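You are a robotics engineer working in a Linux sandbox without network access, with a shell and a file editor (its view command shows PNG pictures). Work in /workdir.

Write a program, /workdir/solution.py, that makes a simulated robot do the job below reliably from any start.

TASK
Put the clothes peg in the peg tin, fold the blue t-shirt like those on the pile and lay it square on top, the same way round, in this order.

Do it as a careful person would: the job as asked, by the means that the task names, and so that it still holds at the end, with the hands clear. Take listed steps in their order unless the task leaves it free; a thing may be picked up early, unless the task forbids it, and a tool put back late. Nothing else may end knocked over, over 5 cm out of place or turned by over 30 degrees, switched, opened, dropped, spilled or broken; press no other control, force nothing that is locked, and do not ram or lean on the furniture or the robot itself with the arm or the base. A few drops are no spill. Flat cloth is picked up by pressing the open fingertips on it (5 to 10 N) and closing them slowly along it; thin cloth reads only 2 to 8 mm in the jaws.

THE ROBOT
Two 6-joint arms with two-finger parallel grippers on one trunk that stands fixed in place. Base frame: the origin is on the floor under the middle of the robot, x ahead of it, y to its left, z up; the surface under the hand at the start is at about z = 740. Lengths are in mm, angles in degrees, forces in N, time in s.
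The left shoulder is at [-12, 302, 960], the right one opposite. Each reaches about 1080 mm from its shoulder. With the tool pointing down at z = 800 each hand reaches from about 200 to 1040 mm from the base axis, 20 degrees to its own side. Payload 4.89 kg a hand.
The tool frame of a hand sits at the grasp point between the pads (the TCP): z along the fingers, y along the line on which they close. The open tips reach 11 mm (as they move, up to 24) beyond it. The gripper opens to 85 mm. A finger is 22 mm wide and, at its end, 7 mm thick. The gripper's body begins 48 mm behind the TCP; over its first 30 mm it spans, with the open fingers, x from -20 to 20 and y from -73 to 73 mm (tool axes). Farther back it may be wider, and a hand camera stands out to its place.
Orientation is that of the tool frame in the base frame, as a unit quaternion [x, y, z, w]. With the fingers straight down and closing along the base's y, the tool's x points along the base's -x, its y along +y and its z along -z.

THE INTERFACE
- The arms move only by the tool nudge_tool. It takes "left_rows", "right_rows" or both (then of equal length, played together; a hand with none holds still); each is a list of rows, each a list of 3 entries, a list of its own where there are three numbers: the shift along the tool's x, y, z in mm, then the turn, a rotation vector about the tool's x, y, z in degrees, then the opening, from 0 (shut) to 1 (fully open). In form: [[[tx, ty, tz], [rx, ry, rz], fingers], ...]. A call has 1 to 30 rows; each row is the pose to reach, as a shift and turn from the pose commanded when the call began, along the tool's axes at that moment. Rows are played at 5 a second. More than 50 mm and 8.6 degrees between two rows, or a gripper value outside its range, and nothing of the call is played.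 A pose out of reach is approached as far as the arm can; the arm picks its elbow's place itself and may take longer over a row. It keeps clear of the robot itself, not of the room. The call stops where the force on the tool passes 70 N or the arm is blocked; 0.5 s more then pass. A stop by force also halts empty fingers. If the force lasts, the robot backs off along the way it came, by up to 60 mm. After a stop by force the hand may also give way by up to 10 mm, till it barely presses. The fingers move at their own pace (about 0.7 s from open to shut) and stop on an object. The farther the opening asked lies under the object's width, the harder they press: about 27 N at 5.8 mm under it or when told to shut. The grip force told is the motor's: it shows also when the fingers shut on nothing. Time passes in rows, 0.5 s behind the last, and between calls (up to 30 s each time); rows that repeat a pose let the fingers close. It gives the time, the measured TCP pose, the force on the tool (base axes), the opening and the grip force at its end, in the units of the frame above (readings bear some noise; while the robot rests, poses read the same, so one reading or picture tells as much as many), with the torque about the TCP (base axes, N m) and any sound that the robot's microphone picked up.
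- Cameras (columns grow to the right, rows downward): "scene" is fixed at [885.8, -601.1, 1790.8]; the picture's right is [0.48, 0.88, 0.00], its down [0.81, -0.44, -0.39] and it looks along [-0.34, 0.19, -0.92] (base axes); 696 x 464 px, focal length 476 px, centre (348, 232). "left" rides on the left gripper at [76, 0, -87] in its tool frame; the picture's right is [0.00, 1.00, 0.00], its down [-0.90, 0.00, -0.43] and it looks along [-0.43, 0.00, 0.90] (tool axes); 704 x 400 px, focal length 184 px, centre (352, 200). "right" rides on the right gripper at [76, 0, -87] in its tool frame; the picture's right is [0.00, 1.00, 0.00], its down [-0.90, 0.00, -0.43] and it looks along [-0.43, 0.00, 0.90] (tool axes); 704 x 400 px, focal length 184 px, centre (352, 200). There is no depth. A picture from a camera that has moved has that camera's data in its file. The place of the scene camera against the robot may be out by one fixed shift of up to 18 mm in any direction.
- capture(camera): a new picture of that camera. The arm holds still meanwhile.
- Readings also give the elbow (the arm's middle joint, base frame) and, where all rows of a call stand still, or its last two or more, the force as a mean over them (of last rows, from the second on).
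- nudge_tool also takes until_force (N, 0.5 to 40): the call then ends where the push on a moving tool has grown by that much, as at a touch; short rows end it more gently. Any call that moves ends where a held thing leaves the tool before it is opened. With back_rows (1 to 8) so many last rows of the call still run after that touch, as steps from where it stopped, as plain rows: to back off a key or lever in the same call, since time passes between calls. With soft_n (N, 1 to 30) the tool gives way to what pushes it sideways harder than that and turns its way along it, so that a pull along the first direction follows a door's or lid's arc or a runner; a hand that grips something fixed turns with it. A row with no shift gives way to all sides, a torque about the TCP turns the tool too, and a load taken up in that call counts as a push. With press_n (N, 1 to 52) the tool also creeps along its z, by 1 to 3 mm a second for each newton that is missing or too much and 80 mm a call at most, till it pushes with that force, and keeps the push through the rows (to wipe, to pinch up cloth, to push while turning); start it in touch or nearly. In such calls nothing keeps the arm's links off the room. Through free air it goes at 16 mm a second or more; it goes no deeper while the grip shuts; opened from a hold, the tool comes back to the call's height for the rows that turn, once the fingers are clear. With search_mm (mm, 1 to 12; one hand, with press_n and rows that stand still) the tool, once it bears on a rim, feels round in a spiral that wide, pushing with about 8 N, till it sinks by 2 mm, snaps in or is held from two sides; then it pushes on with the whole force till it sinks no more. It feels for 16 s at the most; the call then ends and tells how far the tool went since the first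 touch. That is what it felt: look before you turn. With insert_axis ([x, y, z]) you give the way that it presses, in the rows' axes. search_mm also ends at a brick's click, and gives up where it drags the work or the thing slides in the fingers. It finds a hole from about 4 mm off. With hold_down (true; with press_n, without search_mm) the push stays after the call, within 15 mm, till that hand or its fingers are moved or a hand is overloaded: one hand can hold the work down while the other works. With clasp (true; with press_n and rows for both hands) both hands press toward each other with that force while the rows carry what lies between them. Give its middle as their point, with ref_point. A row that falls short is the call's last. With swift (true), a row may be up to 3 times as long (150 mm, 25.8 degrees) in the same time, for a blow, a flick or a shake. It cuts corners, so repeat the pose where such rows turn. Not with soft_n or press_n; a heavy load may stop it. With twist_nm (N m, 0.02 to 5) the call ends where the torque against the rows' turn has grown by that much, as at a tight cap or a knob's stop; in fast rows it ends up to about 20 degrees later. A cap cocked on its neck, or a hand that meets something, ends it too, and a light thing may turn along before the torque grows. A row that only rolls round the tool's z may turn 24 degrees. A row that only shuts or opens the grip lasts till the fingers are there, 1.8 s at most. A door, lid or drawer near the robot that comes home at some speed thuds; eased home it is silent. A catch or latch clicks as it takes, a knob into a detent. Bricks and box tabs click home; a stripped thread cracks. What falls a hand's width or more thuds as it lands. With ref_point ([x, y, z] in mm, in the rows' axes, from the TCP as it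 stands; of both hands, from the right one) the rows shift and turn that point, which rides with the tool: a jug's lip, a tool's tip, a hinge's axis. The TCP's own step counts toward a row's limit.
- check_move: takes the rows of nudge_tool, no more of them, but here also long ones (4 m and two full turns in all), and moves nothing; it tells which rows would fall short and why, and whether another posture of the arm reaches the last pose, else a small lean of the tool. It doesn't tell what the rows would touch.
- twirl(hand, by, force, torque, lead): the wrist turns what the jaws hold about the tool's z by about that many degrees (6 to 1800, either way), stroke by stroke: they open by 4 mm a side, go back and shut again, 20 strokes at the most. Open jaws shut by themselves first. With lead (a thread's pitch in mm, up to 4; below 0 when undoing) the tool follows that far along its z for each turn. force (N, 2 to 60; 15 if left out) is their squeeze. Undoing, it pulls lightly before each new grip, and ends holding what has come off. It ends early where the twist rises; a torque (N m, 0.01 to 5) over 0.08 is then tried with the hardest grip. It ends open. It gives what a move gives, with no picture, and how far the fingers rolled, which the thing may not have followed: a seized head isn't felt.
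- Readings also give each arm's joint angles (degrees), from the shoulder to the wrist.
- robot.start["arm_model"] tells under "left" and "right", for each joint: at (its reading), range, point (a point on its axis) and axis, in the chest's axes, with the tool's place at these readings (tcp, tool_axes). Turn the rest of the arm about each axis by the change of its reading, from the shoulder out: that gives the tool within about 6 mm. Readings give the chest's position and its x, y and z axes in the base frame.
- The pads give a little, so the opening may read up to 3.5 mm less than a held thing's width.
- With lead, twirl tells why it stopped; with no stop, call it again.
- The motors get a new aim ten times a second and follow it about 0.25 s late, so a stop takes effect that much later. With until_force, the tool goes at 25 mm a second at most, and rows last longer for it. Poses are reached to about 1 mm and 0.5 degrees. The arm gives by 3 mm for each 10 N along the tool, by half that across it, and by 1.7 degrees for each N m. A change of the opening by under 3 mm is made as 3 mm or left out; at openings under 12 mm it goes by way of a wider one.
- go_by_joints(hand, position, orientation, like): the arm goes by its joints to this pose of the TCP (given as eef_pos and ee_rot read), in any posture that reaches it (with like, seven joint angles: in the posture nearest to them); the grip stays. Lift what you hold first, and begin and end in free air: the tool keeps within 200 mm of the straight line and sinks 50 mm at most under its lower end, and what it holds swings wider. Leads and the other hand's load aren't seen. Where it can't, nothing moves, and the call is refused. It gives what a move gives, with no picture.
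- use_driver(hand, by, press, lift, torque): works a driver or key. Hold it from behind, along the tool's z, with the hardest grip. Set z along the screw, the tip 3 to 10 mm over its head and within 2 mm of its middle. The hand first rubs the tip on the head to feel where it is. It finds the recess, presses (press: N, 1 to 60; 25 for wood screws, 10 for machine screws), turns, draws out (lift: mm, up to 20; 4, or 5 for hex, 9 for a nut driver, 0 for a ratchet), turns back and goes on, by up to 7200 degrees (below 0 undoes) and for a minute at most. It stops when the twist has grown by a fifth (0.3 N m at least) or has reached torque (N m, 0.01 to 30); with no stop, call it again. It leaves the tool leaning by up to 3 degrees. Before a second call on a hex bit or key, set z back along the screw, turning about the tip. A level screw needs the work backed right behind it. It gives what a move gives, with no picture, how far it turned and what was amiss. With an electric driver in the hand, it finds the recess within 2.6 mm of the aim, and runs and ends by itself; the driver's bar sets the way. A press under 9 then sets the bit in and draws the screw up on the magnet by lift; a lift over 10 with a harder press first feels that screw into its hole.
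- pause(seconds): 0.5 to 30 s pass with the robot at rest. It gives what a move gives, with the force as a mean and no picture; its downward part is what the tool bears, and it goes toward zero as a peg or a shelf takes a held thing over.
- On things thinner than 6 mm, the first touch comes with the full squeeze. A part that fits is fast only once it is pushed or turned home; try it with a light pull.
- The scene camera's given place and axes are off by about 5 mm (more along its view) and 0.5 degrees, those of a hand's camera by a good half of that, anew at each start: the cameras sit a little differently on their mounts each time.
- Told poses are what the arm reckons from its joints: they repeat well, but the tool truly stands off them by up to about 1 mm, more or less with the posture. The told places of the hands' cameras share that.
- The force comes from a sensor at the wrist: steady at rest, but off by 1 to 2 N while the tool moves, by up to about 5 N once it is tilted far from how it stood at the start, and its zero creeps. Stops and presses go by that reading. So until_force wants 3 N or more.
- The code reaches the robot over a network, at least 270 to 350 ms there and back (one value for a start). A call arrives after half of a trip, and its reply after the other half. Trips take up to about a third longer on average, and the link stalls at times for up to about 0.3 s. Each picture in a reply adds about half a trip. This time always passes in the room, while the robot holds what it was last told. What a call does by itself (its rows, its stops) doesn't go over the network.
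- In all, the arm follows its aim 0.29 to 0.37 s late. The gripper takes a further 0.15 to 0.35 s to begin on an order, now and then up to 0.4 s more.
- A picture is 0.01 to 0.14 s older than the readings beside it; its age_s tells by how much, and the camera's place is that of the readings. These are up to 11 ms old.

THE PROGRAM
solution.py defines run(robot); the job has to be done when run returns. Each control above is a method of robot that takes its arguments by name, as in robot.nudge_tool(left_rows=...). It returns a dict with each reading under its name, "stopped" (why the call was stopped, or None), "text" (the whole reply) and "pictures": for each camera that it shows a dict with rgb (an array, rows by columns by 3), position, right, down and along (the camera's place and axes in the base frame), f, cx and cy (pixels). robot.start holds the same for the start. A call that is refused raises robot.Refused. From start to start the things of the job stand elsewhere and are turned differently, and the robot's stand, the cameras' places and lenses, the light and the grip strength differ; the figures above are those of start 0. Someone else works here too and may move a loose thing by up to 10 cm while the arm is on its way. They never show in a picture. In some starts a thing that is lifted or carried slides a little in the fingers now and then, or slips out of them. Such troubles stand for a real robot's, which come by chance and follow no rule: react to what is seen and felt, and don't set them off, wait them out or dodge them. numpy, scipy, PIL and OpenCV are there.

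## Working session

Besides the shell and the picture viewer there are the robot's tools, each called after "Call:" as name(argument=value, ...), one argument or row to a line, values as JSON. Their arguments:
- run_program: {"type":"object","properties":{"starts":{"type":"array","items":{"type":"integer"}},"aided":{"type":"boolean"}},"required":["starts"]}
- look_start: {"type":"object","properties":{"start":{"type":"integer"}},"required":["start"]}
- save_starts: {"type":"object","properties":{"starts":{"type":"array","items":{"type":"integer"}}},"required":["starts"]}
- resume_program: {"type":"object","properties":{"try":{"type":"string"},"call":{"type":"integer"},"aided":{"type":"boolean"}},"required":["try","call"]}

Start 0 reads:
t: 0.0
left_eef_pos: [559.0, -39.5, 1040.2]
left_ee_rot: [0.0, 1.0, 0.0, 0.0]
left_force: [0.0, 0.0, 0.0]
left_ft_torque: [0.0, 0.0, 0.0]
left_finger_gap: 85.2
left_gripper_force: 0.0
left_joint angles: [31.3, 24.8, 0.0, 74.5, 99.3, 90.0, 31.3]
left_elbow: [209.0, 321.0, 1346.1]
right_eef_pos: [433.1, -566.3, 1012.3]
right_ee_rot: [0.0, 1.0, 0.0, 0.0]
right_force: [0.0, 0.0, 0.0]
right_ft_torque: [0.0, 0.0, 0.0]
right_finger_gap: 85.2
right_gripper_force: 0.0
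right_joint angles: [-41.0, -13.0, 0.0, 120.8, 107.8, 90.0, -41.0]
right_elbow: [-7.9, -351.8, 1374.2]
chest position: [0.1, 0.0, 960.0]
chest axes: [[1.0, 0.0, 0.0], [0.0, 1.0, 0.0], [0.0, 0.0, 1.0]]
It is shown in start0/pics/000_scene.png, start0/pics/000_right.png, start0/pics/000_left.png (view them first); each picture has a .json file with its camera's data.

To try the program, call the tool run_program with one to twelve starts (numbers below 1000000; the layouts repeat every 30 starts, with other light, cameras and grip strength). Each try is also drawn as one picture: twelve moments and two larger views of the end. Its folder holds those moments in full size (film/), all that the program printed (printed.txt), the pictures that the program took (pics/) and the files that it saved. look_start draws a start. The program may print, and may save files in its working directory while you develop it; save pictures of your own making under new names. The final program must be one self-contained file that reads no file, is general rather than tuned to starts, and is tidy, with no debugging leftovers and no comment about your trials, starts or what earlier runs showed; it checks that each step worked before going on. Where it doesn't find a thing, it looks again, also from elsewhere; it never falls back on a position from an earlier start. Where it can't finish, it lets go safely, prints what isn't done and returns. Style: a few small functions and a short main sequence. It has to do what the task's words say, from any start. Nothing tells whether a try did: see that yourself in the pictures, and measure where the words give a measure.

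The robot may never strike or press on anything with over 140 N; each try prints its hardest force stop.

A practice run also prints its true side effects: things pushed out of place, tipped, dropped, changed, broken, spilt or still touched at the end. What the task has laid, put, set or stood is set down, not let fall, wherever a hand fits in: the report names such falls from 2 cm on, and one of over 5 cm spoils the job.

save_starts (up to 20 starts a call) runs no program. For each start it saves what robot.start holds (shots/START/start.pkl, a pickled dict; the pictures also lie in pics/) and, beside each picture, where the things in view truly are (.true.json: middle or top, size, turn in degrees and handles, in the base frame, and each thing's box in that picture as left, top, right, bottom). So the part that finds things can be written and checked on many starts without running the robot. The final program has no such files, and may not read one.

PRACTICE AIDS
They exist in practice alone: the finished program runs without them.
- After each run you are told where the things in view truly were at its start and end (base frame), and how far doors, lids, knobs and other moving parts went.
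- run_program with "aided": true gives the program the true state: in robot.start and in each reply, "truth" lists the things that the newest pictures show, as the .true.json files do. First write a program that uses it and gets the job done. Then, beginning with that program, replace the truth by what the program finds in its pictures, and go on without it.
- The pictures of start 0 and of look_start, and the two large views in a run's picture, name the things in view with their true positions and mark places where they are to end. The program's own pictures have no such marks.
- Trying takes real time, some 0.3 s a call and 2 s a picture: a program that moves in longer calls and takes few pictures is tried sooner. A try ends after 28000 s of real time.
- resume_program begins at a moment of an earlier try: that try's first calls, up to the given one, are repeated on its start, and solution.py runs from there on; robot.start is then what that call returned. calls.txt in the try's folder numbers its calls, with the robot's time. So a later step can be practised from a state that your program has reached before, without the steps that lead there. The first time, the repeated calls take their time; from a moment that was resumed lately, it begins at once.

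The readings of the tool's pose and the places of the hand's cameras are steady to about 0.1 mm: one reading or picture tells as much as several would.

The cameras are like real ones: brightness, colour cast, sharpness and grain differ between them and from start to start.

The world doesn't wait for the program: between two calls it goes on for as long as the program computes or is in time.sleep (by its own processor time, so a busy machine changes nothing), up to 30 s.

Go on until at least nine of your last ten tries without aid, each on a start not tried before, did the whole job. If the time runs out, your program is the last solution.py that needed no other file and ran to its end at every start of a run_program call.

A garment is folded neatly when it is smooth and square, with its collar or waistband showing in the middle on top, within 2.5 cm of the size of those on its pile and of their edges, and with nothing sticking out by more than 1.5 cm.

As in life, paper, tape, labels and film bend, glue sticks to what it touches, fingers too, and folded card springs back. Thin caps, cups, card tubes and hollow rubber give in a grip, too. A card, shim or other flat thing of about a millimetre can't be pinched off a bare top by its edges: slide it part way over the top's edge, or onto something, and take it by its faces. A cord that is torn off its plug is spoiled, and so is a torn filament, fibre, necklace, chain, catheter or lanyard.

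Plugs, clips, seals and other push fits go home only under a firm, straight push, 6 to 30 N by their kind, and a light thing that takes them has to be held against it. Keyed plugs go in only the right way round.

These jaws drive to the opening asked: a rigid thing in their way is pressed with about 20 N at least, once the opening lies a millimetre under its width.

```bash
cd /workdir; ls -laR . | head -50; cat start0/pics/*.json; nproc; free -g; python3 -V; pip list 2>/dev/null
```

```text
.:
total 16
drwxr-xr-x  4 agent agent 4096 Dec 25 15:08 .
drwxr-xr-x 22 root  root  4096 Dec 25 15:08 ..
drwxr-xr-x  2 agent agent 4096 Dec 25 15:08 pics
drwxr-xr-x  3 agent agent 4096 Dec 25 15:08 start0

./pics:
total 8
drwxr-xr-x 2 agent agent 4096 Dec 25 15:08 .
drwxr-xr-x 4 agent agent 4096 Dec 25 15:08 ..

./start0:
total 12
drwxr-xr-x 3 agent agent 4096 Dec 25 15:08 .
drwxr-xr-x 4 agent agent 4096 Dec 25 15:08 ..
drwxr-xr-x 2 agent agent 4096 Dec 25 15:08 pics

./start0/pics:
total 1248
drwxr-xr-x 2 agent agent   4096 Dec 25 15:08 .
drwxr-xr-x 3 agent agent   4096 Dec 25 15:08 ..
-rw-r--r-- 1 agent agent    193 Jan  1  1970 000_left.json
-rw-r--r-- 1 agent agent 374210 Jan  1  1970 000_left.png
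-rw-r--r-- 1 agent agent    194 Jan  1  1970 000_right.json
-rw-r--r-- 1 agent agent 360605 Jan  1  1970 000_right.png
-rw-r--r-- 1 agent agent    195 Jan  1  1970 000_scene.json
-rw-r--r-- 1 agent agent 516024 Jan  1  1970 000_scene.png
{"position": [482.6, -39.4, 1126.8], "right": [0.0007, 1.0, 0.0004], "down": [0.9029, -0.0008, 0.4297], "along": [0.4297, 0.0001, -0.9029], "f": 183.6, "cx": 352.0, "cy": 200.0, "age_s": 0.035}{"position": [355.3, -565.9, 1099.7], "right": [0.0011, 1.0, 0.0001], "down": [0.9025, -0.001, 0.4305], "along": [0.4305, -0.0004, -0.9025], "f": 183.6, "cx": 352.0, "cy": 200.0, "age_s": 0.043}{"position": [885.8, -601.1, 1790.8], "right": [0.4784, 0.8781, 0.0], "down": [0.8082, -0.4403, -0.3911], "along": [-0.3435, 0.1871, -0.9203], "f": 476.5, "cx": 348.0, "cy": 232.0, "age_s": 0.05}2
               total        used        free      shared  buff/cache   available
Mem:               3           0           3           0           0           3
Swap:              0           0           0
Python 3.13.15
```

View /workdir/start0/pics/000_scene.png

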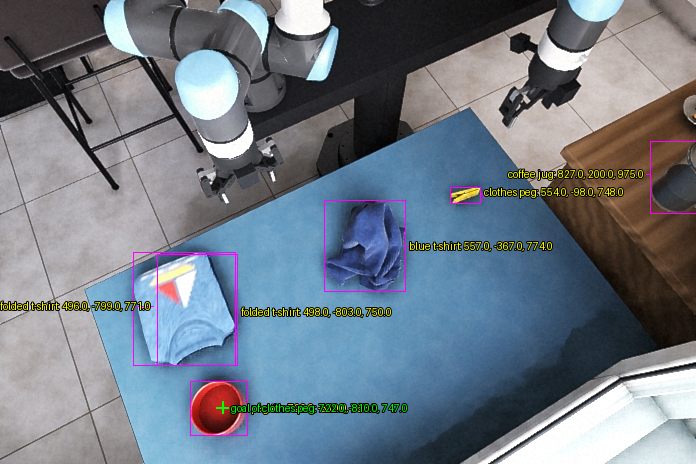

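View /workdir/start0/pics/000_left.png

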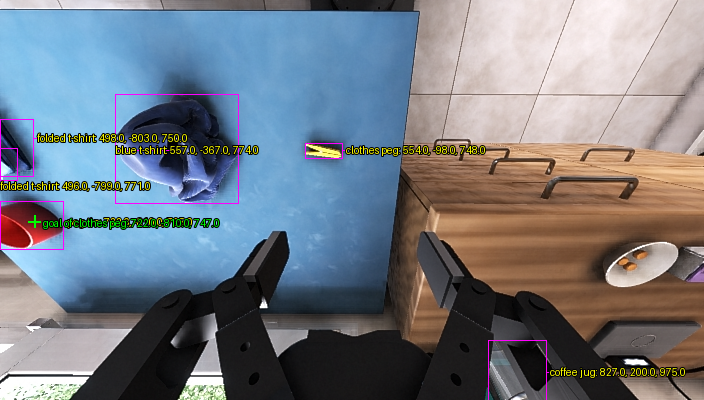

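View /workdir/start0/pics/000_right.png

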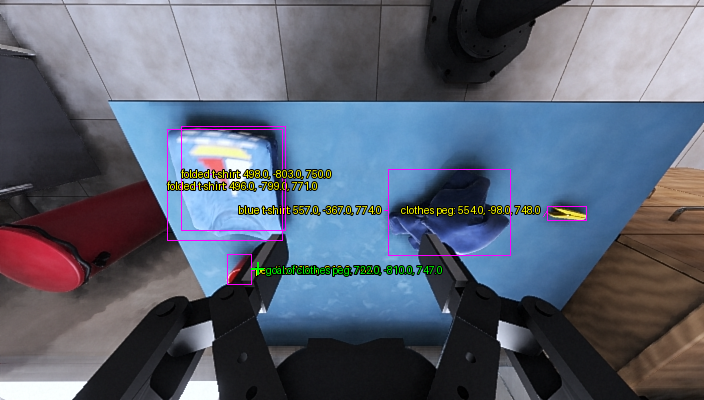

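Call:
save_starts(
  starts=[0,1,2,3,4,5,6,7,8,9,10,11,12,13,14,15,16,17,18,19],
)

```text
shots/0: start.pkl, pics/000_scene.true.json, pics/000_right.true.json, pics/000_left.true.json
shots/1: start.pkl, pics/000_scene.true.json, pics/000_right.true.json, pics/000_left.true.json
shots/2: start.pkl, pics/000_scene.true.json, pics/000_right.true.json, pics/000_left.true.json
shots/3: start.pkl, pics/000_scene.true.json, pics/000_right.true.json, pics/000_left.true.json
shots/4: start.pkl, pics/000_scene.true.json, pics/000_right.true.json, pics/000_left.true.json
shots/5: start.pkl, pics/000_scene.true.json, pics/000_right.true.json, pics/000_left.true.json
shots/6: start.pkl, pics/000_scene.true.json, pics/000_right.true.json, pics/000_left.true.json
shots/7: start.pkl, pics/000_scene.true.json, pics/000_right.true.json, pics/000_left.true.json
shots/8: start.pkl, pics/000_scene.true.json, pics/000_right.true.json, pics/000_left.true.json
shots/9: start.pkl, pics/000_scene.true.json, pics/000_right.true.json, pics/000_left.true.json
shots/10: start.pkl, pics/000_scene.true.json, pics/000_right.true.json, pics/000_left.true.json
shots/11: start.pkl, pics/000_scene.true.json, pics/000_right.true.json, pics/000_left.true.json
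shots/12: start.pkl, pics/000_scene.true.json, pics/000_right.true.json, pics/000_left.true.json
shots/13: start.pkl, pics/000_scene.true.json, pics/000_right.true.json, pics/000_left.true.json
shots/14: start.pkl, pics/000_scene.true.json, pics/000_right.true.json, pics/000_left.true.json
shots/15: start.pkl, pics/000_scene.true.json, pics/000_right.true.json, pics/000_left.true.json
shots/16: start.pkl, pics/000_scene.true.json, pics/000_right.true.json, pics/000_left.true.json
shots/17: start.pkl, pics/000_scene.true.json, pics/000_right.true.json, pics/000_left.true.json
shots/18: start.pkl, pics/000_scene.true.json, pics/000_right.true.json, pics/000_left.true.json
shots/19: start.pkl, pics/000_scene.true.json, pics/000_right.true.json, pics/000_left.true.json
```

```bash
cd /workdir; ls -R shots | head -40; python3 -c "
import numpy, scipy, cv2, PIL; print(numpy.__version__, scipy.__version__, cv2.__version__, PIL.__version__)"; which gcc g++ cc clang; python3 -c "help('modules')" 2>/dev/null | tail -80
```

```text
shots:
0
1
10
11
12
13
14
15
16
17
18
19
2
3
4
5
6
7
8
9

shots/0:
pics
start.pkl

shots/0/pics:
000_left.json
000_left.png
000_left.true.json
000_right.json
000_right.png
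000_right.true.json
000_scene.json
000_scene.png
000_scene.true.json

shots/1:
pics
start.pkl
2.3.5 1.16.1 4.12.0 12.3.0
__future__          _string             fileinput           resource
__hello__           _strptime           fnmatch             rlcompleter
__phello__          _struct             fractions           robot_link
_abc                _suggestions        fsspec              runpy
_aix_support        _symtable           ftplib              sched
_android_support    _sysconfig          functools           scipy
_apple_support      _sysconfigdata__linux_x86_64-linux-gnu gc                  secrets
_ast                _testbuffer         genericpath         select
_asyncio            _testcapi           getopt              selectors
_bisect             _testclinic         getpass             shelve
_blake2             _testclinic_limited gettext             shlex
_bz2                _testexternalinspection glfw                shutil
_codecs             _testimportmultiple glob                signal
_codecs_cn          _testinternalcapi   graphlib            site
_codecs_hk          _testlimitedcapi    grp                 smtplib
_codecs_iso2022     _testmultiphase     gzip                socket
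_codecs_jp          _testsinglephase    hashlib             socketserver
_codecs_kr          _thread             heapq               sqlite3
_codecs_tw          _threading_local    hmac                sre_compile
_collections        _tokenize           html                sre_constants
_collections_abc    _tracemalloc        http                sre_parse
_colorize           _typing             idlelib             ssl
_compat_pickle      _uuid               imaplib             stat
_compression        _warnings           importlib           statistics
_contextvars        _weakref            importlib_resources string
_csv                _weakrefset         inspect             stringprep
_ctypes             _xxtestfuzz         io                  struct
_ctypes_test        _zoneinfo           ipaddress           subprocess
_curses             abc                 itertools           symtable
_curses_panel       absl                json                sys
_datetime           antigravity         keyword             sysconfig
_dbm                argparse            linecache           syslog
_decimal            array               locale              tabnanny
_elementtree        ast                 logging             tarfile
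_functools          asyncio             lzma                tempfile
_gdbm               atexit              mailbox             termios
_hashlib            base64              marshal             test
_heapq              bdb                 math                textwrap
_imp                binascii            mimetypes           this
_interpchannels     bisect              mmap                threading
_interpqueues       builtins            modulefinder        time
_interpreters       bz2                 mujoco              timeit
_io                 cProfile            multiprocessing     tkinter
_ios_support        calendar            netrc               token
_json               cmath               ntpath              tokenize
_locale             cmd                 nturl2path          tomllib
_lsprof             code                numbers             trace
_lzma               codecs              numpy               traceback
_markupbase         codeop              opcode              tracemalloc
_md5                collections         operator            tty
_multibytecodec     colorsys            optparse            turtle
_multiprocessing    compileall          os                  turtledemo
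_opcode             concurrent          pathlib             types
_opcode_metadata    configparser        pdb                 typing
_operator           contextlib          pickle              typing_extensions
_osx_support        contextvars         pickletools         unicodedata
_pickle             copy                pkgutil             unittest
_posixshmem         copyreg             platform            urllib
_posixsubprocess    csv                 plistlib            uuid
_py_abc             ctypes              poplib              venv
_pydatetime         curses              posix               warnings
_pydecimal          cv2                 posixpath           wave
_pyio               dataclasses         pprint              weakref
_pylong             datetime            profile             webbrowser
_pyrepl             dbm                 pstats              wsgiref
_queue              decimal             pty                 xml
_random             difflib             pwd                 xmlrpc
_sha1               dis                 py_compile          xxlimited
_sha2               doctest             pyclbr              xxlimited_35
_sha3               email               pydoc               xxsubtype
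_signal             encodings           pydoc_data          zipapp
_sitebuiltins       ensurepip           pyexpat             zipfile
_socket             enum                queue               zipimport
_sqlite3            errno               quopri              zipp
_sre                etils               random              zlib
_ssl                faulthandler        re                  zoneinfo

Enter any module name to get more help.  Or, type "modules spam" to search
for modules whose name or summary contain the string "spam".
which: no gcc in (/usr/local/sbin:/usr/local/bin:/usr/sbin:/usr/bin:/sbin:/bin)
which: no g++ in (/usr/local/sbin:/usr/local/bin:/usr/sbin:/usr/bin:/sbin:/bin)
which: no cc in (/usr/local/sbin:/usr/local/bin:/usr/sbin:/usr/bin:/sbin:/bin)
which: no clang in (/usr/local/sbin:/usr/local/bin:/usr/sbin:/usr/bin:/sbin:/bin)
```

Call:
save_starts(
  starts=[20,21,22,23,24,25,26,27,28,29],
)

```text
shots/20: start.pkl, pics/000_scene.true.json, pics/000_right.true.json, pics/000_left.true.json
shots/21: start.pkl, pics/000_scene.true.json, pics/000_right.true.json, pics/000_left.true.json
shots/22: start.pkl, pics/000_scene.true.json, pics/000_right.true.json, pics/000_left.true.json
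shots/23: start.pkl, pics/000_scene.true.json, pics/000_right.true.json, pics/000_left.true.json
shots/24: start.pkl, pics/000_scene.true.json, pics/000_right.true.json, pics/000_left.true.json
shots/25: start.pkl, pics/000_scene.true.json, pics/000_right.true.json, pics/000_left.true.json
shots/26: start.pkl, pics/000_scene.true.json, pics/000_right.true.json, pics/000_left.true.json
shots/27: start.pkl, pics/000_scene.true.json, pics/000_right.true.json, pics/000_left.true.json
shots/28: start.pkl, pics/000_scene.true.json, pics/000_right.true.json, pics/000_left.true.json
shots/29: start.pkl, pics/000_scene.true.json, pics/000_right.true.json, pics/000_left.true.json
```

```bash
cd /workdir; cat shots/0/pics/000_scene.true.json; echo; python3 -c "
import pickle
d=pickle.load(open('shots/0/start.pkl','rb'))
for k,v in d.items():
    if k=='pictures':
        for c,p in v.items(): print(c,{a:(b if a!='rgb' else b.shape) for a,b in p.items()})
    else: print(k,':',v)
"
mkdir -p dev; cat > dev/mont.py <<'E'
import cv2, numpy as np, sys
def mont(ims, cols, scale=1.0, labels=None):
    out=[]
    for i,im in enumerate(ims):
        if isinstance(im,str): im=cv2.imread(im)
        im=cv2.resize(im,None,fx=scale,fy=scale,interpolation=cv2.INTER_AREA if scale<1 else cv2.INTER_CUBIC)
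        if im.ndim==2: im=cv2.cvtColor(im,cv2.COLOR_GRAY2BGR)
        if labels: 
            cv2.putText(im,str(labels[i]),(4,16),0,0.55,(0,0,0),3);cv2.putText(im,str(labels[i]),(4,16),0,0.55,(0,255,255),1)
        out.append(im)
    h=max(i.shape[0] for i in out);w=max(i.shape[1] for i in out)
    rows=(len(out)+cols-1)//cols
    M=np.zeros((rows*h,cols*w,3),np.uint8)
    for i,im in enumerate(out):
        M[i//cols*h:i//cols*h+im.shape[0],i%cols*w:i%cols*w+im.shape[1]]=im
    return M
if __name__=='__main__':
    out,cols,scale=sys.argv[1],int(sys.argv[2]),float(sys.argv[3])
    fs=sys.argv[4:]
    cv2.imwrite(out,mont(fs,cols,scale,['/'.join(f.split('/')[-3:]).replace('pics/','').replace('.png','') for f in fs]))
E
python3 dev/mont.py dev/m1.png 3 0.9 $(for i in 1 2 3 4 5 6 7 8 9; do echo shots/$i/pics/000_scene.png; done)
```

```text
{"time_s": 0.0, "things": [{"name": "clothes peg", "centre": [554.0, -98.0, 748.0], "size": [72.0, 20.0, 16.0], "yaw": -100.0, "tilt": 0, "foot_top_z": [740.0, 756.0], "box": [450, 187, 480, 203]}, {"name": "peg tin", "centre": [722.0, -810.0, 765.0], "size": [100.0, 100.0, 50.0], "yaw": -93.0, "tilt": 0, "foot_top_z": [740.0, 790.0], "box": [190, 381, 247, 435]}, {"name": "blue t-shirt", "centre": [557.0, -367.0, 774.0], "corners": [[564.0, -487.0, 751.0], [663.0, -396.0, 742.0], [559.0, -274.0, 747.0], [454.0, -358.0, 747.0]], "top_z": 857.0, "own_corners": [[565.0, -323.0, 741.0], [585.0, -374.0, 742.0], [568.0, -483.0, 741.0], [500.0, -327.0, 741.0]], "lies_open": 0.18, "neck": [557.0, -396.0, 796.0], "box": [324, 200, 405, 291]}, {"name": "folded t-shirt", "centre": [496.0, -799.0, 771.0], "size": [189.0, 229.0, 21.0], "yaw": -95.0, "tilt": 0, "foot_top_z": [761.0, 782.0], "box": [133, 252, 235, 365]}, {"name": "folded t-shirt",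 "centre": [498.0, -803.0, 750.0], "size": [189.0, 229.0, 21.0], "yaw": -96.0, "tilt": 0, "foot_top_z": [738.0, 762.0], "box": [157, 254, 237, 365]}, {"name": "coffee jug", "centre": [827.0, 200.0, 975.0], "size": [129.0, 90.0, 150.0], "yaw": 0.0, "tilt": 0, "foot_top_z": [900.0, 1050.0], "handles": [[884.0, 200.0, 985.0]], "box": [650, 141, 696, 213]}]}
stopped : None
text : t: 0.0
left_eef_pos: [559.0, -39.5, 1040.2]
left_ee_rot: [0.0, 1.0, 0.0, 0.0]
left_force: [0.0, 0.0, 0.0]
left_ft_torque: [0.0, 0.0, 0.0]
left_finger_gap: 85.2
left_gripper_force: 0.0
left_joint angles: [31.3, 24.8, 0.0, 74.5, 99.3, 90.0, 31.3]
left_elbow: [209.0, 321.0, 1346.1]
right_eef_pos: [433.1, -566.3, 1012.3]
right_ee_rot: [0.0, 1.0, 0.0, 0.0]
right_force: [0.0, 0.0, 0.0]
right_ft_torque: [0.0, 0.0, 0.0]
right_finger_gap: 85.2
right_gripper_force: 0.0
right_joint angles: [-41.0, -13.0, 0.0, 120.8, 107.8, 90.0, -41.0]
right_elbow: [-7.9, -351.8, 1374.2]
chest position: [0.1, 0.0, 960.0]
chest axes: [[1.0, 0.0, 0.0], [0.0, 1.0, 0.0], [0.0, 0.0, 1.0]]
t : 0.0
left_eef_pos : [559.0, -39.5, 1040.2]
left_ee_rot : [0.0, 1.0, 0.0, 0.0]
left_force : [0.0, 0.0, 0.0]
left_ft_torque : [0.0, 0.0, 0.0]
left_finger_gap : 85.2
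left_gripper_force : 0.0
left_joint angles : [31.3, 24.8, 0.0, 74.5, 99.3, 90.0, 31.3]
left_elbow : [209.0, 321.0, 1346.1]
right_eef_pos : [433.1, -566.3, 1012.3]
right_ee_rot : [0.0, 1.0, 0.0, 0.0]
right_force : [0.0, 0.0, 0.0]
right_ft_torque : [0.0, 0.0, 0.0]
right_finger_gap : 85.2
right_gripper_force : 0.0
right_joint angles : [-41.0, -13.0, 0.0, 120.8, 107.8, 90.0, -41.0]
right_elbow : [-7.9, -351.8, 1374.2]
chest position : [0.1, 0.0, 960.0]
chest axes : [[1.0, 0.0, 0.0], [0.0, 1.0, 0.0], [0.0, 0.0, 1.0]]
scene {'position': array([ 885.8, -601.1, 1790.8]), 'right': array([0.4784, 0.8781, 0.    ]), 'down': array([ 0.8082, -0.4403, -0.3911]), 'along': array([-0.3435,  0.1871, -0.9203]), 'f': 476.5, 'cx': 348.0, 'cy': 232.0, 'age_s': 0.05, 'rgb': (464, 696, 3)}
right {'position': array([ 355.3, -565.9, 1099.7]), 'right': array([1.1e-03, 1.0e+00, 1.0e-04]), 'down': array([ 0.9025, -0.001 ,  0.4305]), 'along': array([ 4.305e-01, -4.000e-04, -9.025e-01]), 'f': 183.6, 'cx': 352.0, 'cy': 200.0, 'age_s': 0.043, 'rgb': (400, 704, 3)}
left {'position': array([ 482.6,  -39.4, 1126.8]), 'right': array([7.e-04, 1.e+00, 4.e-04]), 'down': array([ 9.029e-01, -8.000e-04,  4.297e-01]), 'along': array([ 4.297e-01,  1.000e-04, -9.029e-01]), 'f': 183.6, 'cx': 352.0, 'cy': 200.0, 'age_s': 0.035, 'rgb': (400, 704, 3)}
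arm_model : {'left': {'at': [31.25, 24.81, 0.0, 74.5, 99.29, 89.98, 31.27], 'range': [[-170.0, 170.0], [-95.0, 112.0], [0.0, 0.0], [2.0, 164.0], [-66.0, 273.0], [-170.0, 170.0], [-175.0, 175.0]], 'point': [[60.0, 420.0, 0.0], [-11.6, 302.0, 0.0], [-11.6, 302.0, 0.0], [208.8, 321.5, 385.8], [539.5, 120.8, 322.3], [473.7, 12.2, 322.3], [559.1, -39.7, 222.3]], 'axis': [[0.0, 0.0, -1.0], [0.5188, 0.8549, 0.0], [0.0, 0.0, 0.0], [0.5188, 0.8549, 0.0], [-0.5188, -0.8549, 0.0], [0.8549, -0.5188, -0.0004], [0.0005, 0.0001, 1.0]], 'slides': [False, False, False, False, False, False, False], 'tcp': [559.0, -39.7, 80.2], 'tool_axes': [[-1.0, -0.0004, 0.0005], [-0.0004, 1.0, -0.0001], [-0.0005, -0.0001, -1.0]]}, 'right': {'at': [-40.97, -13.02, 0.0, 120.82, 107.83, 90.0, -40.97], 'range': [[-170.0, 170.0], [-95.0, 112.0], [0.0, 0.0], [2.0, 164.0], [-66.0, 273.0], [-170.0, 170.0], [-175.0, 175.0]], 'point': [[60.0, -420.0, 0.0], [150.5, -315.8, 0.0], [150.5, -315.8, 0.0], [-7.7, -351.9, 414.1], [274.1, -596.6, 294.2], [357.4, -500.8, 294.2], [432.9, -566.4, 194.3]], 'axis': [[0.0, 0.0, 1.0], [0.6557, 0.7551, 0.0], [0.0, 0.0, 0.0], [0.6557, 0.7551, 0.0], [-0.6557, -0.7551, 0.0], [-0.7551, 0.6557, -0.0005], [0.0003, -0.0003, -1.0]], 'slides': [False, False, False, False, False, False, False], 'tcp': [433.0, -566.4, 52.2], 'tool_axes': [[-1.0, 0.0, -0.0003], [0.0, 1.0, -0.0003], [0.0003, -0.0003, -1.0]]}}
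```

View /workdir/dev/m1.png

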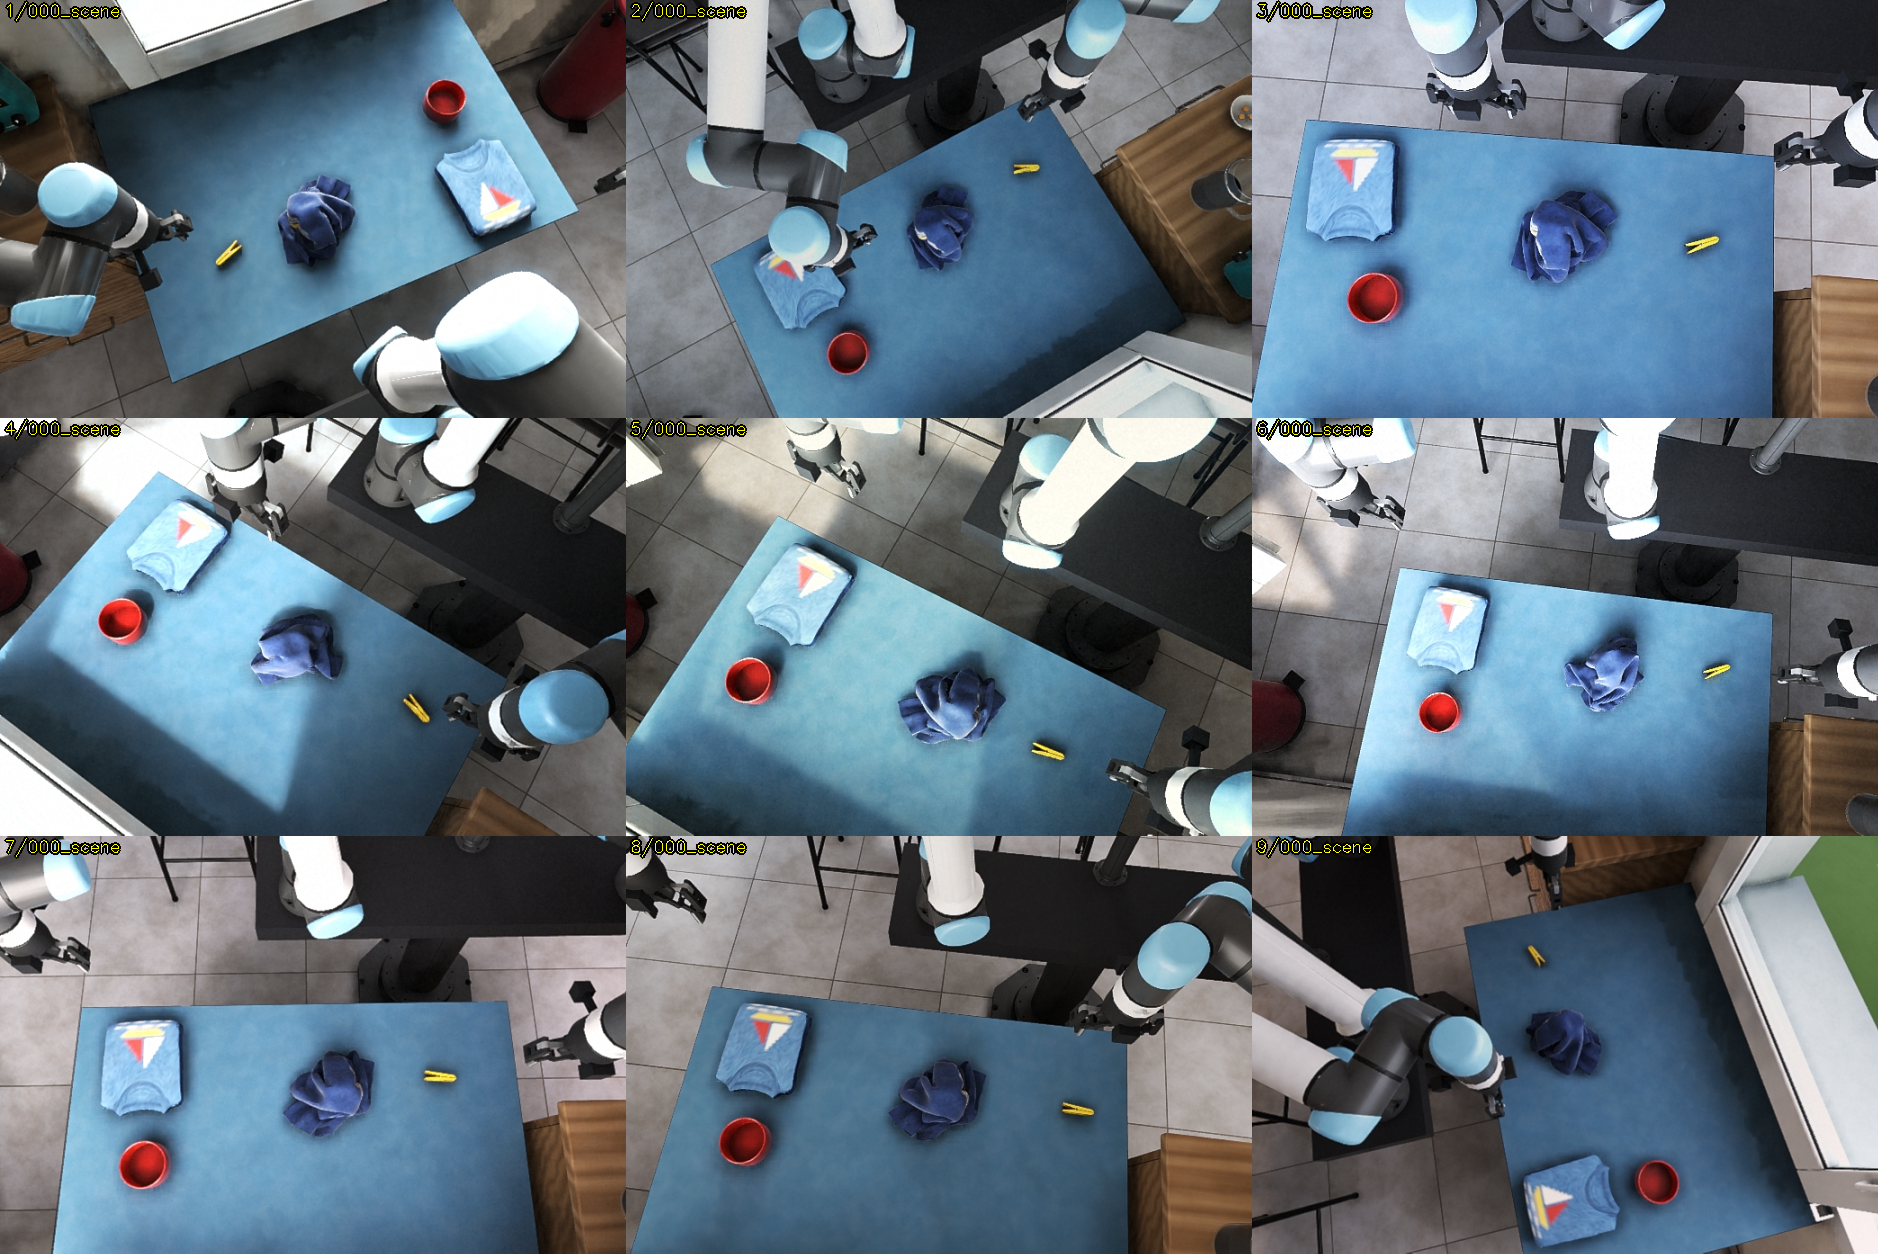

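```bash
cd /workdir; python3 -c "
import json,pickle
for s in range(30):
    d=pickle.load(open(f'shots/{s}/start.pkl','rb'))
    T={}
    for c in ['scene','left','right']:
        for t in json.load(open(f'shots/{s}/pics/000_{c}.true.json'))['things']:
            k=t['name']
            if k=='folded t-shirt': k+=str(int(t['centre'][2]>t['foot_top_z'][0]+0 and t['centre'][2]))
            T[k]=t
    o=f'{s} '
    for k,t in T.items():
        if k in('clothes peg','peg tin') or k.startswith('folded'):
            o+=f\"{k[:8]} {[int(x) for x in t['centre']]} {int(t['yaw'])} |\"
        elif k=='blue t-shirt': o+=f\"blue {[int(x) for x in t['centre']]} {t['lies_open']}|\"
    print(o)
    print('    cam',d['pictures']['scene']['position'],d['pictures']['scene']['f'],d['pictures']['left']['f'],d['left_eef_pos'],d['right_eef_pos'],d['chest position'], [k for k in T if k[:4] not in ('clot','peg ','blue','fold')])
"
python3 dev/mont.py dev/m1.png 4 0.68 $(for i in $(seq 10 29); do echo shots/$i/pics/000_scene.png; done)
```

```text
0 clothes  [554, -98, 748] -100 |peg tin [722, -810, 765] -93 |blue [557, -367, 774] 0.18|folded t [496, -799, 771] -95 |folded t [498, -803, 750] -96 |
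    cam [ 885.8 -601.1 1790.8] 476.5 183.6 [559.0, -39.5, 1040.2] [433.1, -566.3, 1012.3] [0.1, 0.0, 960.0] ['coffee jug']
1 clothes  [564, -149, 748] -67 |peg tin [724, -800, 765] -90 |blue [561, -371, 772] 0.2|folded t [484, -789, 771] -89 |folded t [487, -787, 750] -90 |
    cam [ 309.4 -269.2 1812.3] 501.1 183.6 [555.4, -70.3, 1035.6] [350.4, -893.4, 1029.1] [0.1, -0.1, 960.2] ['coffee jug']
2 clothes  [525, -93, 748] -115 |peg tin [723, -745, 765] -80 |blue [555, -389, 772] 0.21|folded t [502, -779, 771] -86 |folded t [507, -776, 750] -87 |
    cam [ 668.6 -458.3 1841.2] 442.6 183.6 [467.6, -79.9, 1034.1] [531.1, -593.5, 1013.4] [0.0, 0.0, 960.1] []
3 clothes  [548, -90, 748] -67 |peg tin [718, -754, 765] -99 |blue [555, -389, 772] 0.21|folded t [497, -839, 771] -86 |folded t [501, -835, 750] -87 |
    cam [ 699.7 -360.3 1839.7] 567.0 183.6 [473.8, -22.9, 1112.2] [398.8, -525.2, 1039.5] [-0.0, 0.1, 960.1] ['coffee jug']
4 clothes  [518, -81, 748] -108 |peg tin [722, -768, 765] -82 |blue [559, -393, 774] 0.18|folded t [496, -786, 771] -92 |folded t [498, -787, 750] -93 |
    cam [ 764.4 -195.3 1824.8] 523.9 183.6 [560.2, -12.3, 1041.4] [473.6, -520.8, 1103.9] [0.0, -0.0, 960.1] ['coffee jug', 'radio tuning knob', 'radio volume knob', 'tablet dish']
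5 clothes  [552, -140, 748] -81 |peg tin [721, -800, 765] -85 |blue [561, -371, 772] 0.2|folded t [498, -812, 771] -93 |folded t [500, -815, 750] -94 |
    cam [ 636.1 -356.7 1831.4] 520.5 183.6 [558.1, -51.3, 1058.5] [301.8, -774.8, 1006.3] [0.0, -0.0, 960.0] ['coffee jug']
6 clothes  [517, -83, 748] -63 |peg tin [718, -786, 765] -98 |blue [557, -367, 774] 0.18|folded t [502, -806, 771] -95 |folded t [504, -810, 750] -96 |
    cam [ 688.9 -458.1 1888.2] 472.3 183.6 [559.9, -20.9, 1068.7] [350.6, -896.7, 1082.7] [0.2, -0.1, 960.0] ['coffee jug']
7 clothes  [528, -119, 748] -97 |peg tin [718, -787, 765] -105 |blue [561, -371, 772] 0.2|folded t [498, -811, 771] -88 |folded t [502, -810, 750] -89 |
    cam [ 740.6 -410.3 1863.6] 532.8 183.6 [560.2, -4.2, 1066.8] [349.6, -898.8, 1004.0] [0.1, 0.1, 960.1] ['coffee jug', 'tablet dish']
8 clothes  [549, -54, 748] -94 |peg tin [714, -789, 765] -82 |blue [561, -371, 772] 0.2|folded t [497, -801, 771] -93 |folded t [499, -803, 750] -94 |
    cam [ 818.2 -351.6 1879.5] 544.9 183.6 [467.7, -83.0, 1034.8] [349.8, -895.3, 1086.6] [0.2, -0.0, 960.0] []
9 clothes  [538, -91, 748] -68 |peg tin [702, -794, 765] -86 |blue [561, -371, 772] 0.2|folded t [485, -788, 771] -90 |folded t [487, -787, 750] -91 |
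    cam [ 486.1 -697.8 1813.5] 438.1 183.6 [597.2, -80.5, 1017.2] [383.4, -517.0, 1025.2] [0.2, 0.2, 959.8] ['coffee jug', 'radio tuning knob', 'radio volume knob']
10 clothes  [549, -59, 748] -88 |peg tin [713, -731, 765] -85 |blue [555, -389, 772] 0.21|
    cam [ 835.5 -568.3 1778.6] 463.1 183.6 [555.1, -77.4, 1025.2] [421.5, -448.5, 1111.0] [-0.0, 0.0, 960.0] ['coffee jug']
11 clothes  [539, -86, 748] -108 |peg tin [707, -812, 765] -81 |blue [561, -371, 772] 0.2|folded t [493, -788, 771] -94 |folded t [495, -791, 750] -96 |
    cam [ 471.6 -442.3 1887.7] 321.2 183.6 [556.8, -63.2, 1045.7] [349.8, -896.1, 1031.3] [-0.1, 0.1, 960.0] ['coffee jug']
12 clothes  [530, -92, 748] -84 |peg tin [719, -794, 765] -106 |blue [557, -367, 774] 0.18|
    cam [ 875.8 -332.1 1816.3] 544.9 183.6 [383.3, -62.6, 1090.6] [427.6, -447.2, 1085.2] [-0.0, -0.0, 959.9] []
13 clothes  [526, -74, 748] -64 |peg tin [718, -758, 765] -97 |blue [557, -367, 774] 0.18|folded t [509, -836, 771] -89 |folded t [512, -835, 750] -90 |
    cam [ 478.5 -164.3 1837.5] 363.8 183.6 [560.2, -9.8, 1035.6] [519.7, -578.6, 1034.2] [-0.2, 0.1, 960.0] ['coffee jug', 'radio tuning knob', 'radio volume knob', 'tablet dish']
14 clothes  [551, -54, 748] -80 |peg tin [712, -771, 765] -96 |blue [559, -393, 774] 0.18|folded t [488, -800, 771] -93 |folded t [490, -802, 750] -94 |
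    cam [ 398.  -669.7 1808.4] 544.1 183.6 [556.7, -61.8, 1019.3] [363.9, -542.7, 1056.3] [0.1, 0.0, 960.0] ['coffee jug']
15 clothes  [556, -124, 748] -99 |peg tin [721, -758, 765] -93 |blue [561, -371, 772] 0.2|folded t [502, -775, 771] -93 |folded t [504, -777, 750] -94 |
    cam [ 685.6 -117.6 1811.3] 443.6 183.6 [471.5, -51.2, 1112.3] [349.0, -901.3, 1025.3] [-0.1, -0.2, 960.1] []
16 clothes  [541, -74, 748] -98 |peg tin [698, -735, 765] -77 |blue [559, -393, 774] 0.18|folded t [489, -809, 771] -91 |folded t [491, -809, 750] -92 |
    cam [ 590.2 -471.3 1841.8] 366.3 183.6 [469.0, -72.7, 1037.6] [465.9, -489.5, 1038.9] [-0.1, -0.2, 960.1] ['coffee jug']
17 clothes  [530, -88, 748] -103 |peg tin [708, -759, 765] -86 |blue [559, -393, 774] 0.18|folded t [506, -827, 771] -90 |folded t [508, -826, 750] -91 |
    cam [ 712.3 -298.4 1835.5] 531.5 183.6 [474.8, -13.8, 1114.5] [414.2, -566.2, 1010.8] [-0.3, -0.1, 959.8] ['coffee jug']
18 clothes  [522, -123, 748] -88 |peg tin [721, -736, 765] -85 |blue [558, -393, 774] 0.18|folded t [502, -777, 771] -92 |folded t [504, -778, 750] -93 |
    cam [ 495.8 -264.9 1825.8] 380.2 183.6 [471.2, -52.8, 1105.3] [519.1, -562.7, 1042.6] [0.0, 0.1, 960.0] ['coffee jug']
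19 clothes  [510, -99, 748] -62 |peg tin [716, -811, 765] -64 |blue [559, -393, 774] 0.18|folded t [487, -816, 771] -91 |folded t [489, -817, 750] -92 |
    cam [ 707.7 -352.7 1873.4] 529.4 183.6 [474.7, -8.4, 1104.7] [314.9, -786.7, 1005.8] [0.2, -0.1, 959.8] ['coffee jug']
20 clothes  [540, -130, 748] -87 |peg tin [723, -793, 765] -107 |blue [559, -393, 774] 0.18|folded t [503, -809, 771] -89 |folded t [506, -808, 750] -90 |
    cam [ 498.8 -264.3 1844.3] 366.4 183.6 [557.7, -56.8, 1027.5] [463.7, -612.4, 1078.1] [-0.1, 0.0, 959.9] ['coffee jug', 'radio tuning knob']
21 clothes  [523, -80, 748] -68 |peg tin [703, -722, 765] -110 |blue [559, -393, 774] 0.18|folded t [485, -794, 771] -90 |folded t [487, -794, 750] -91 |
    cam [ 466.  -498.8 1835.7] 637.4 183.6 [380.7, -74.2, 1091.2] [357.9, -499.7, 1020.8] [0.0, 0.1, 960.1] []
22 clothes  [548, -106, 748] -117 |peg tin [721, -720, 765] -84 |blue [561, -371, 772] 0.2|folded t [510, -828, 771] -91 |folded t [512, -829, 750] -92 |
    cam [ 772.9 -357.6 1800.9] 596.2 183.6 [557.3, -58.6, 1026.0] [508.6, -527.7, 1011.1] [-0.0, -0.1, 959.9] ['coffee jug']
23 clothes  [548, -120, 748] -127 |peg tin [719, -764, 765] -91 |blue [561, -371, 772] 0.2|folded t [498, -809, 771] -83 |
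    cam [ 795.3 -188.9 1780.9] 538.5 183.6 [559.9, -27.8, 1043.1] [379.1, -464.2, 1028.4] [-0.0, -0.2, 959.9] ['coffee jug']
24 clothes  [551, -130, 748] -88 |peg tin [718, -768, 765] -68 |blue [555, -389, 772] 0.21|
    cam [ 813.1 -188.3 1782.4] 549.7 183.6 [467.6, -79.3, 1013.9] [377.9, -506.4, 1083.1] [0.0, 0.2, 959.9] ['coffee jug']
25 clothes  [514, -84, 748] -69 |peg tin [704, -773, 765] -74 |blue [555, -389, 772] 0.21|folded t [490, -832, 771] -92 |folded t [492, -834, 750] -93 |
    cam [ 388.2 -548.2 1844.6] 578.5 183.6 [558.0, -53.7, 1080.1] [398.9, -499.1, 1014.0] [-0.0, -0.1, 960.2] ['coffee jug']
26 clothes  [511, -65, 748] -62 |peg tin [717, -727, 765] -89 |blue [555, -389, 772] 0.21|folded t [496, -813, 771] -91 |folded t [498, -814, 750] -92 |
    cam [ 521.9 -287.3 1851.4] 467.9 183.6 [468.7, -70.0, 1056.5] [531.9, -591.5, 1073.7] [0.2, -0.1, 960.1] ['coffee jug']
27 clothes  [553, -152, 748] -122 |peg tin [713, -760, 765] -102 |blue [561, -371, 772] 0.2|folded t [489, -782, 771] -90 |folded t [491, -782, 750] -91 |
    cam [ 762.  -447.  1846.8] 571.3 183.6 [468.7, -70.5, 1052.6] [350.0, -899.0, 1047.1] [-0.0, 0.0, 960.0] ['coffee jug']
28 clothes  [525, -88, 748] -58 |peg tin [713, -767, 765] -74 |blue [557, -367, 774] 0.18|folded t [491, -786, 771] -89 |folded t [493, -785, 750] -90 |
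    cam [ 905.3 -337.7 1823.3] 580.0 183.6 [560.4, -14.9, 1063.4] [349.7, -899.6, 1017.3] [0.2, -0.1, 960.0] ['coffee jug']
29 clothes  [542, -148, 748] -102 |peg tin [706, -761, 765] -108 |blue [555, -389, 772] 0.21|folded t [485, -775, 771] -89 |folded t [488, -773, 750] -90 |
    cam [ 664.9 -289.1 1816.5] 552.7 183.6 [556.1, -69.0, 1061.2] [376.1, -512.4, 1036.5] [0.2, -0.0, 960.0] ['coffee jug']
```

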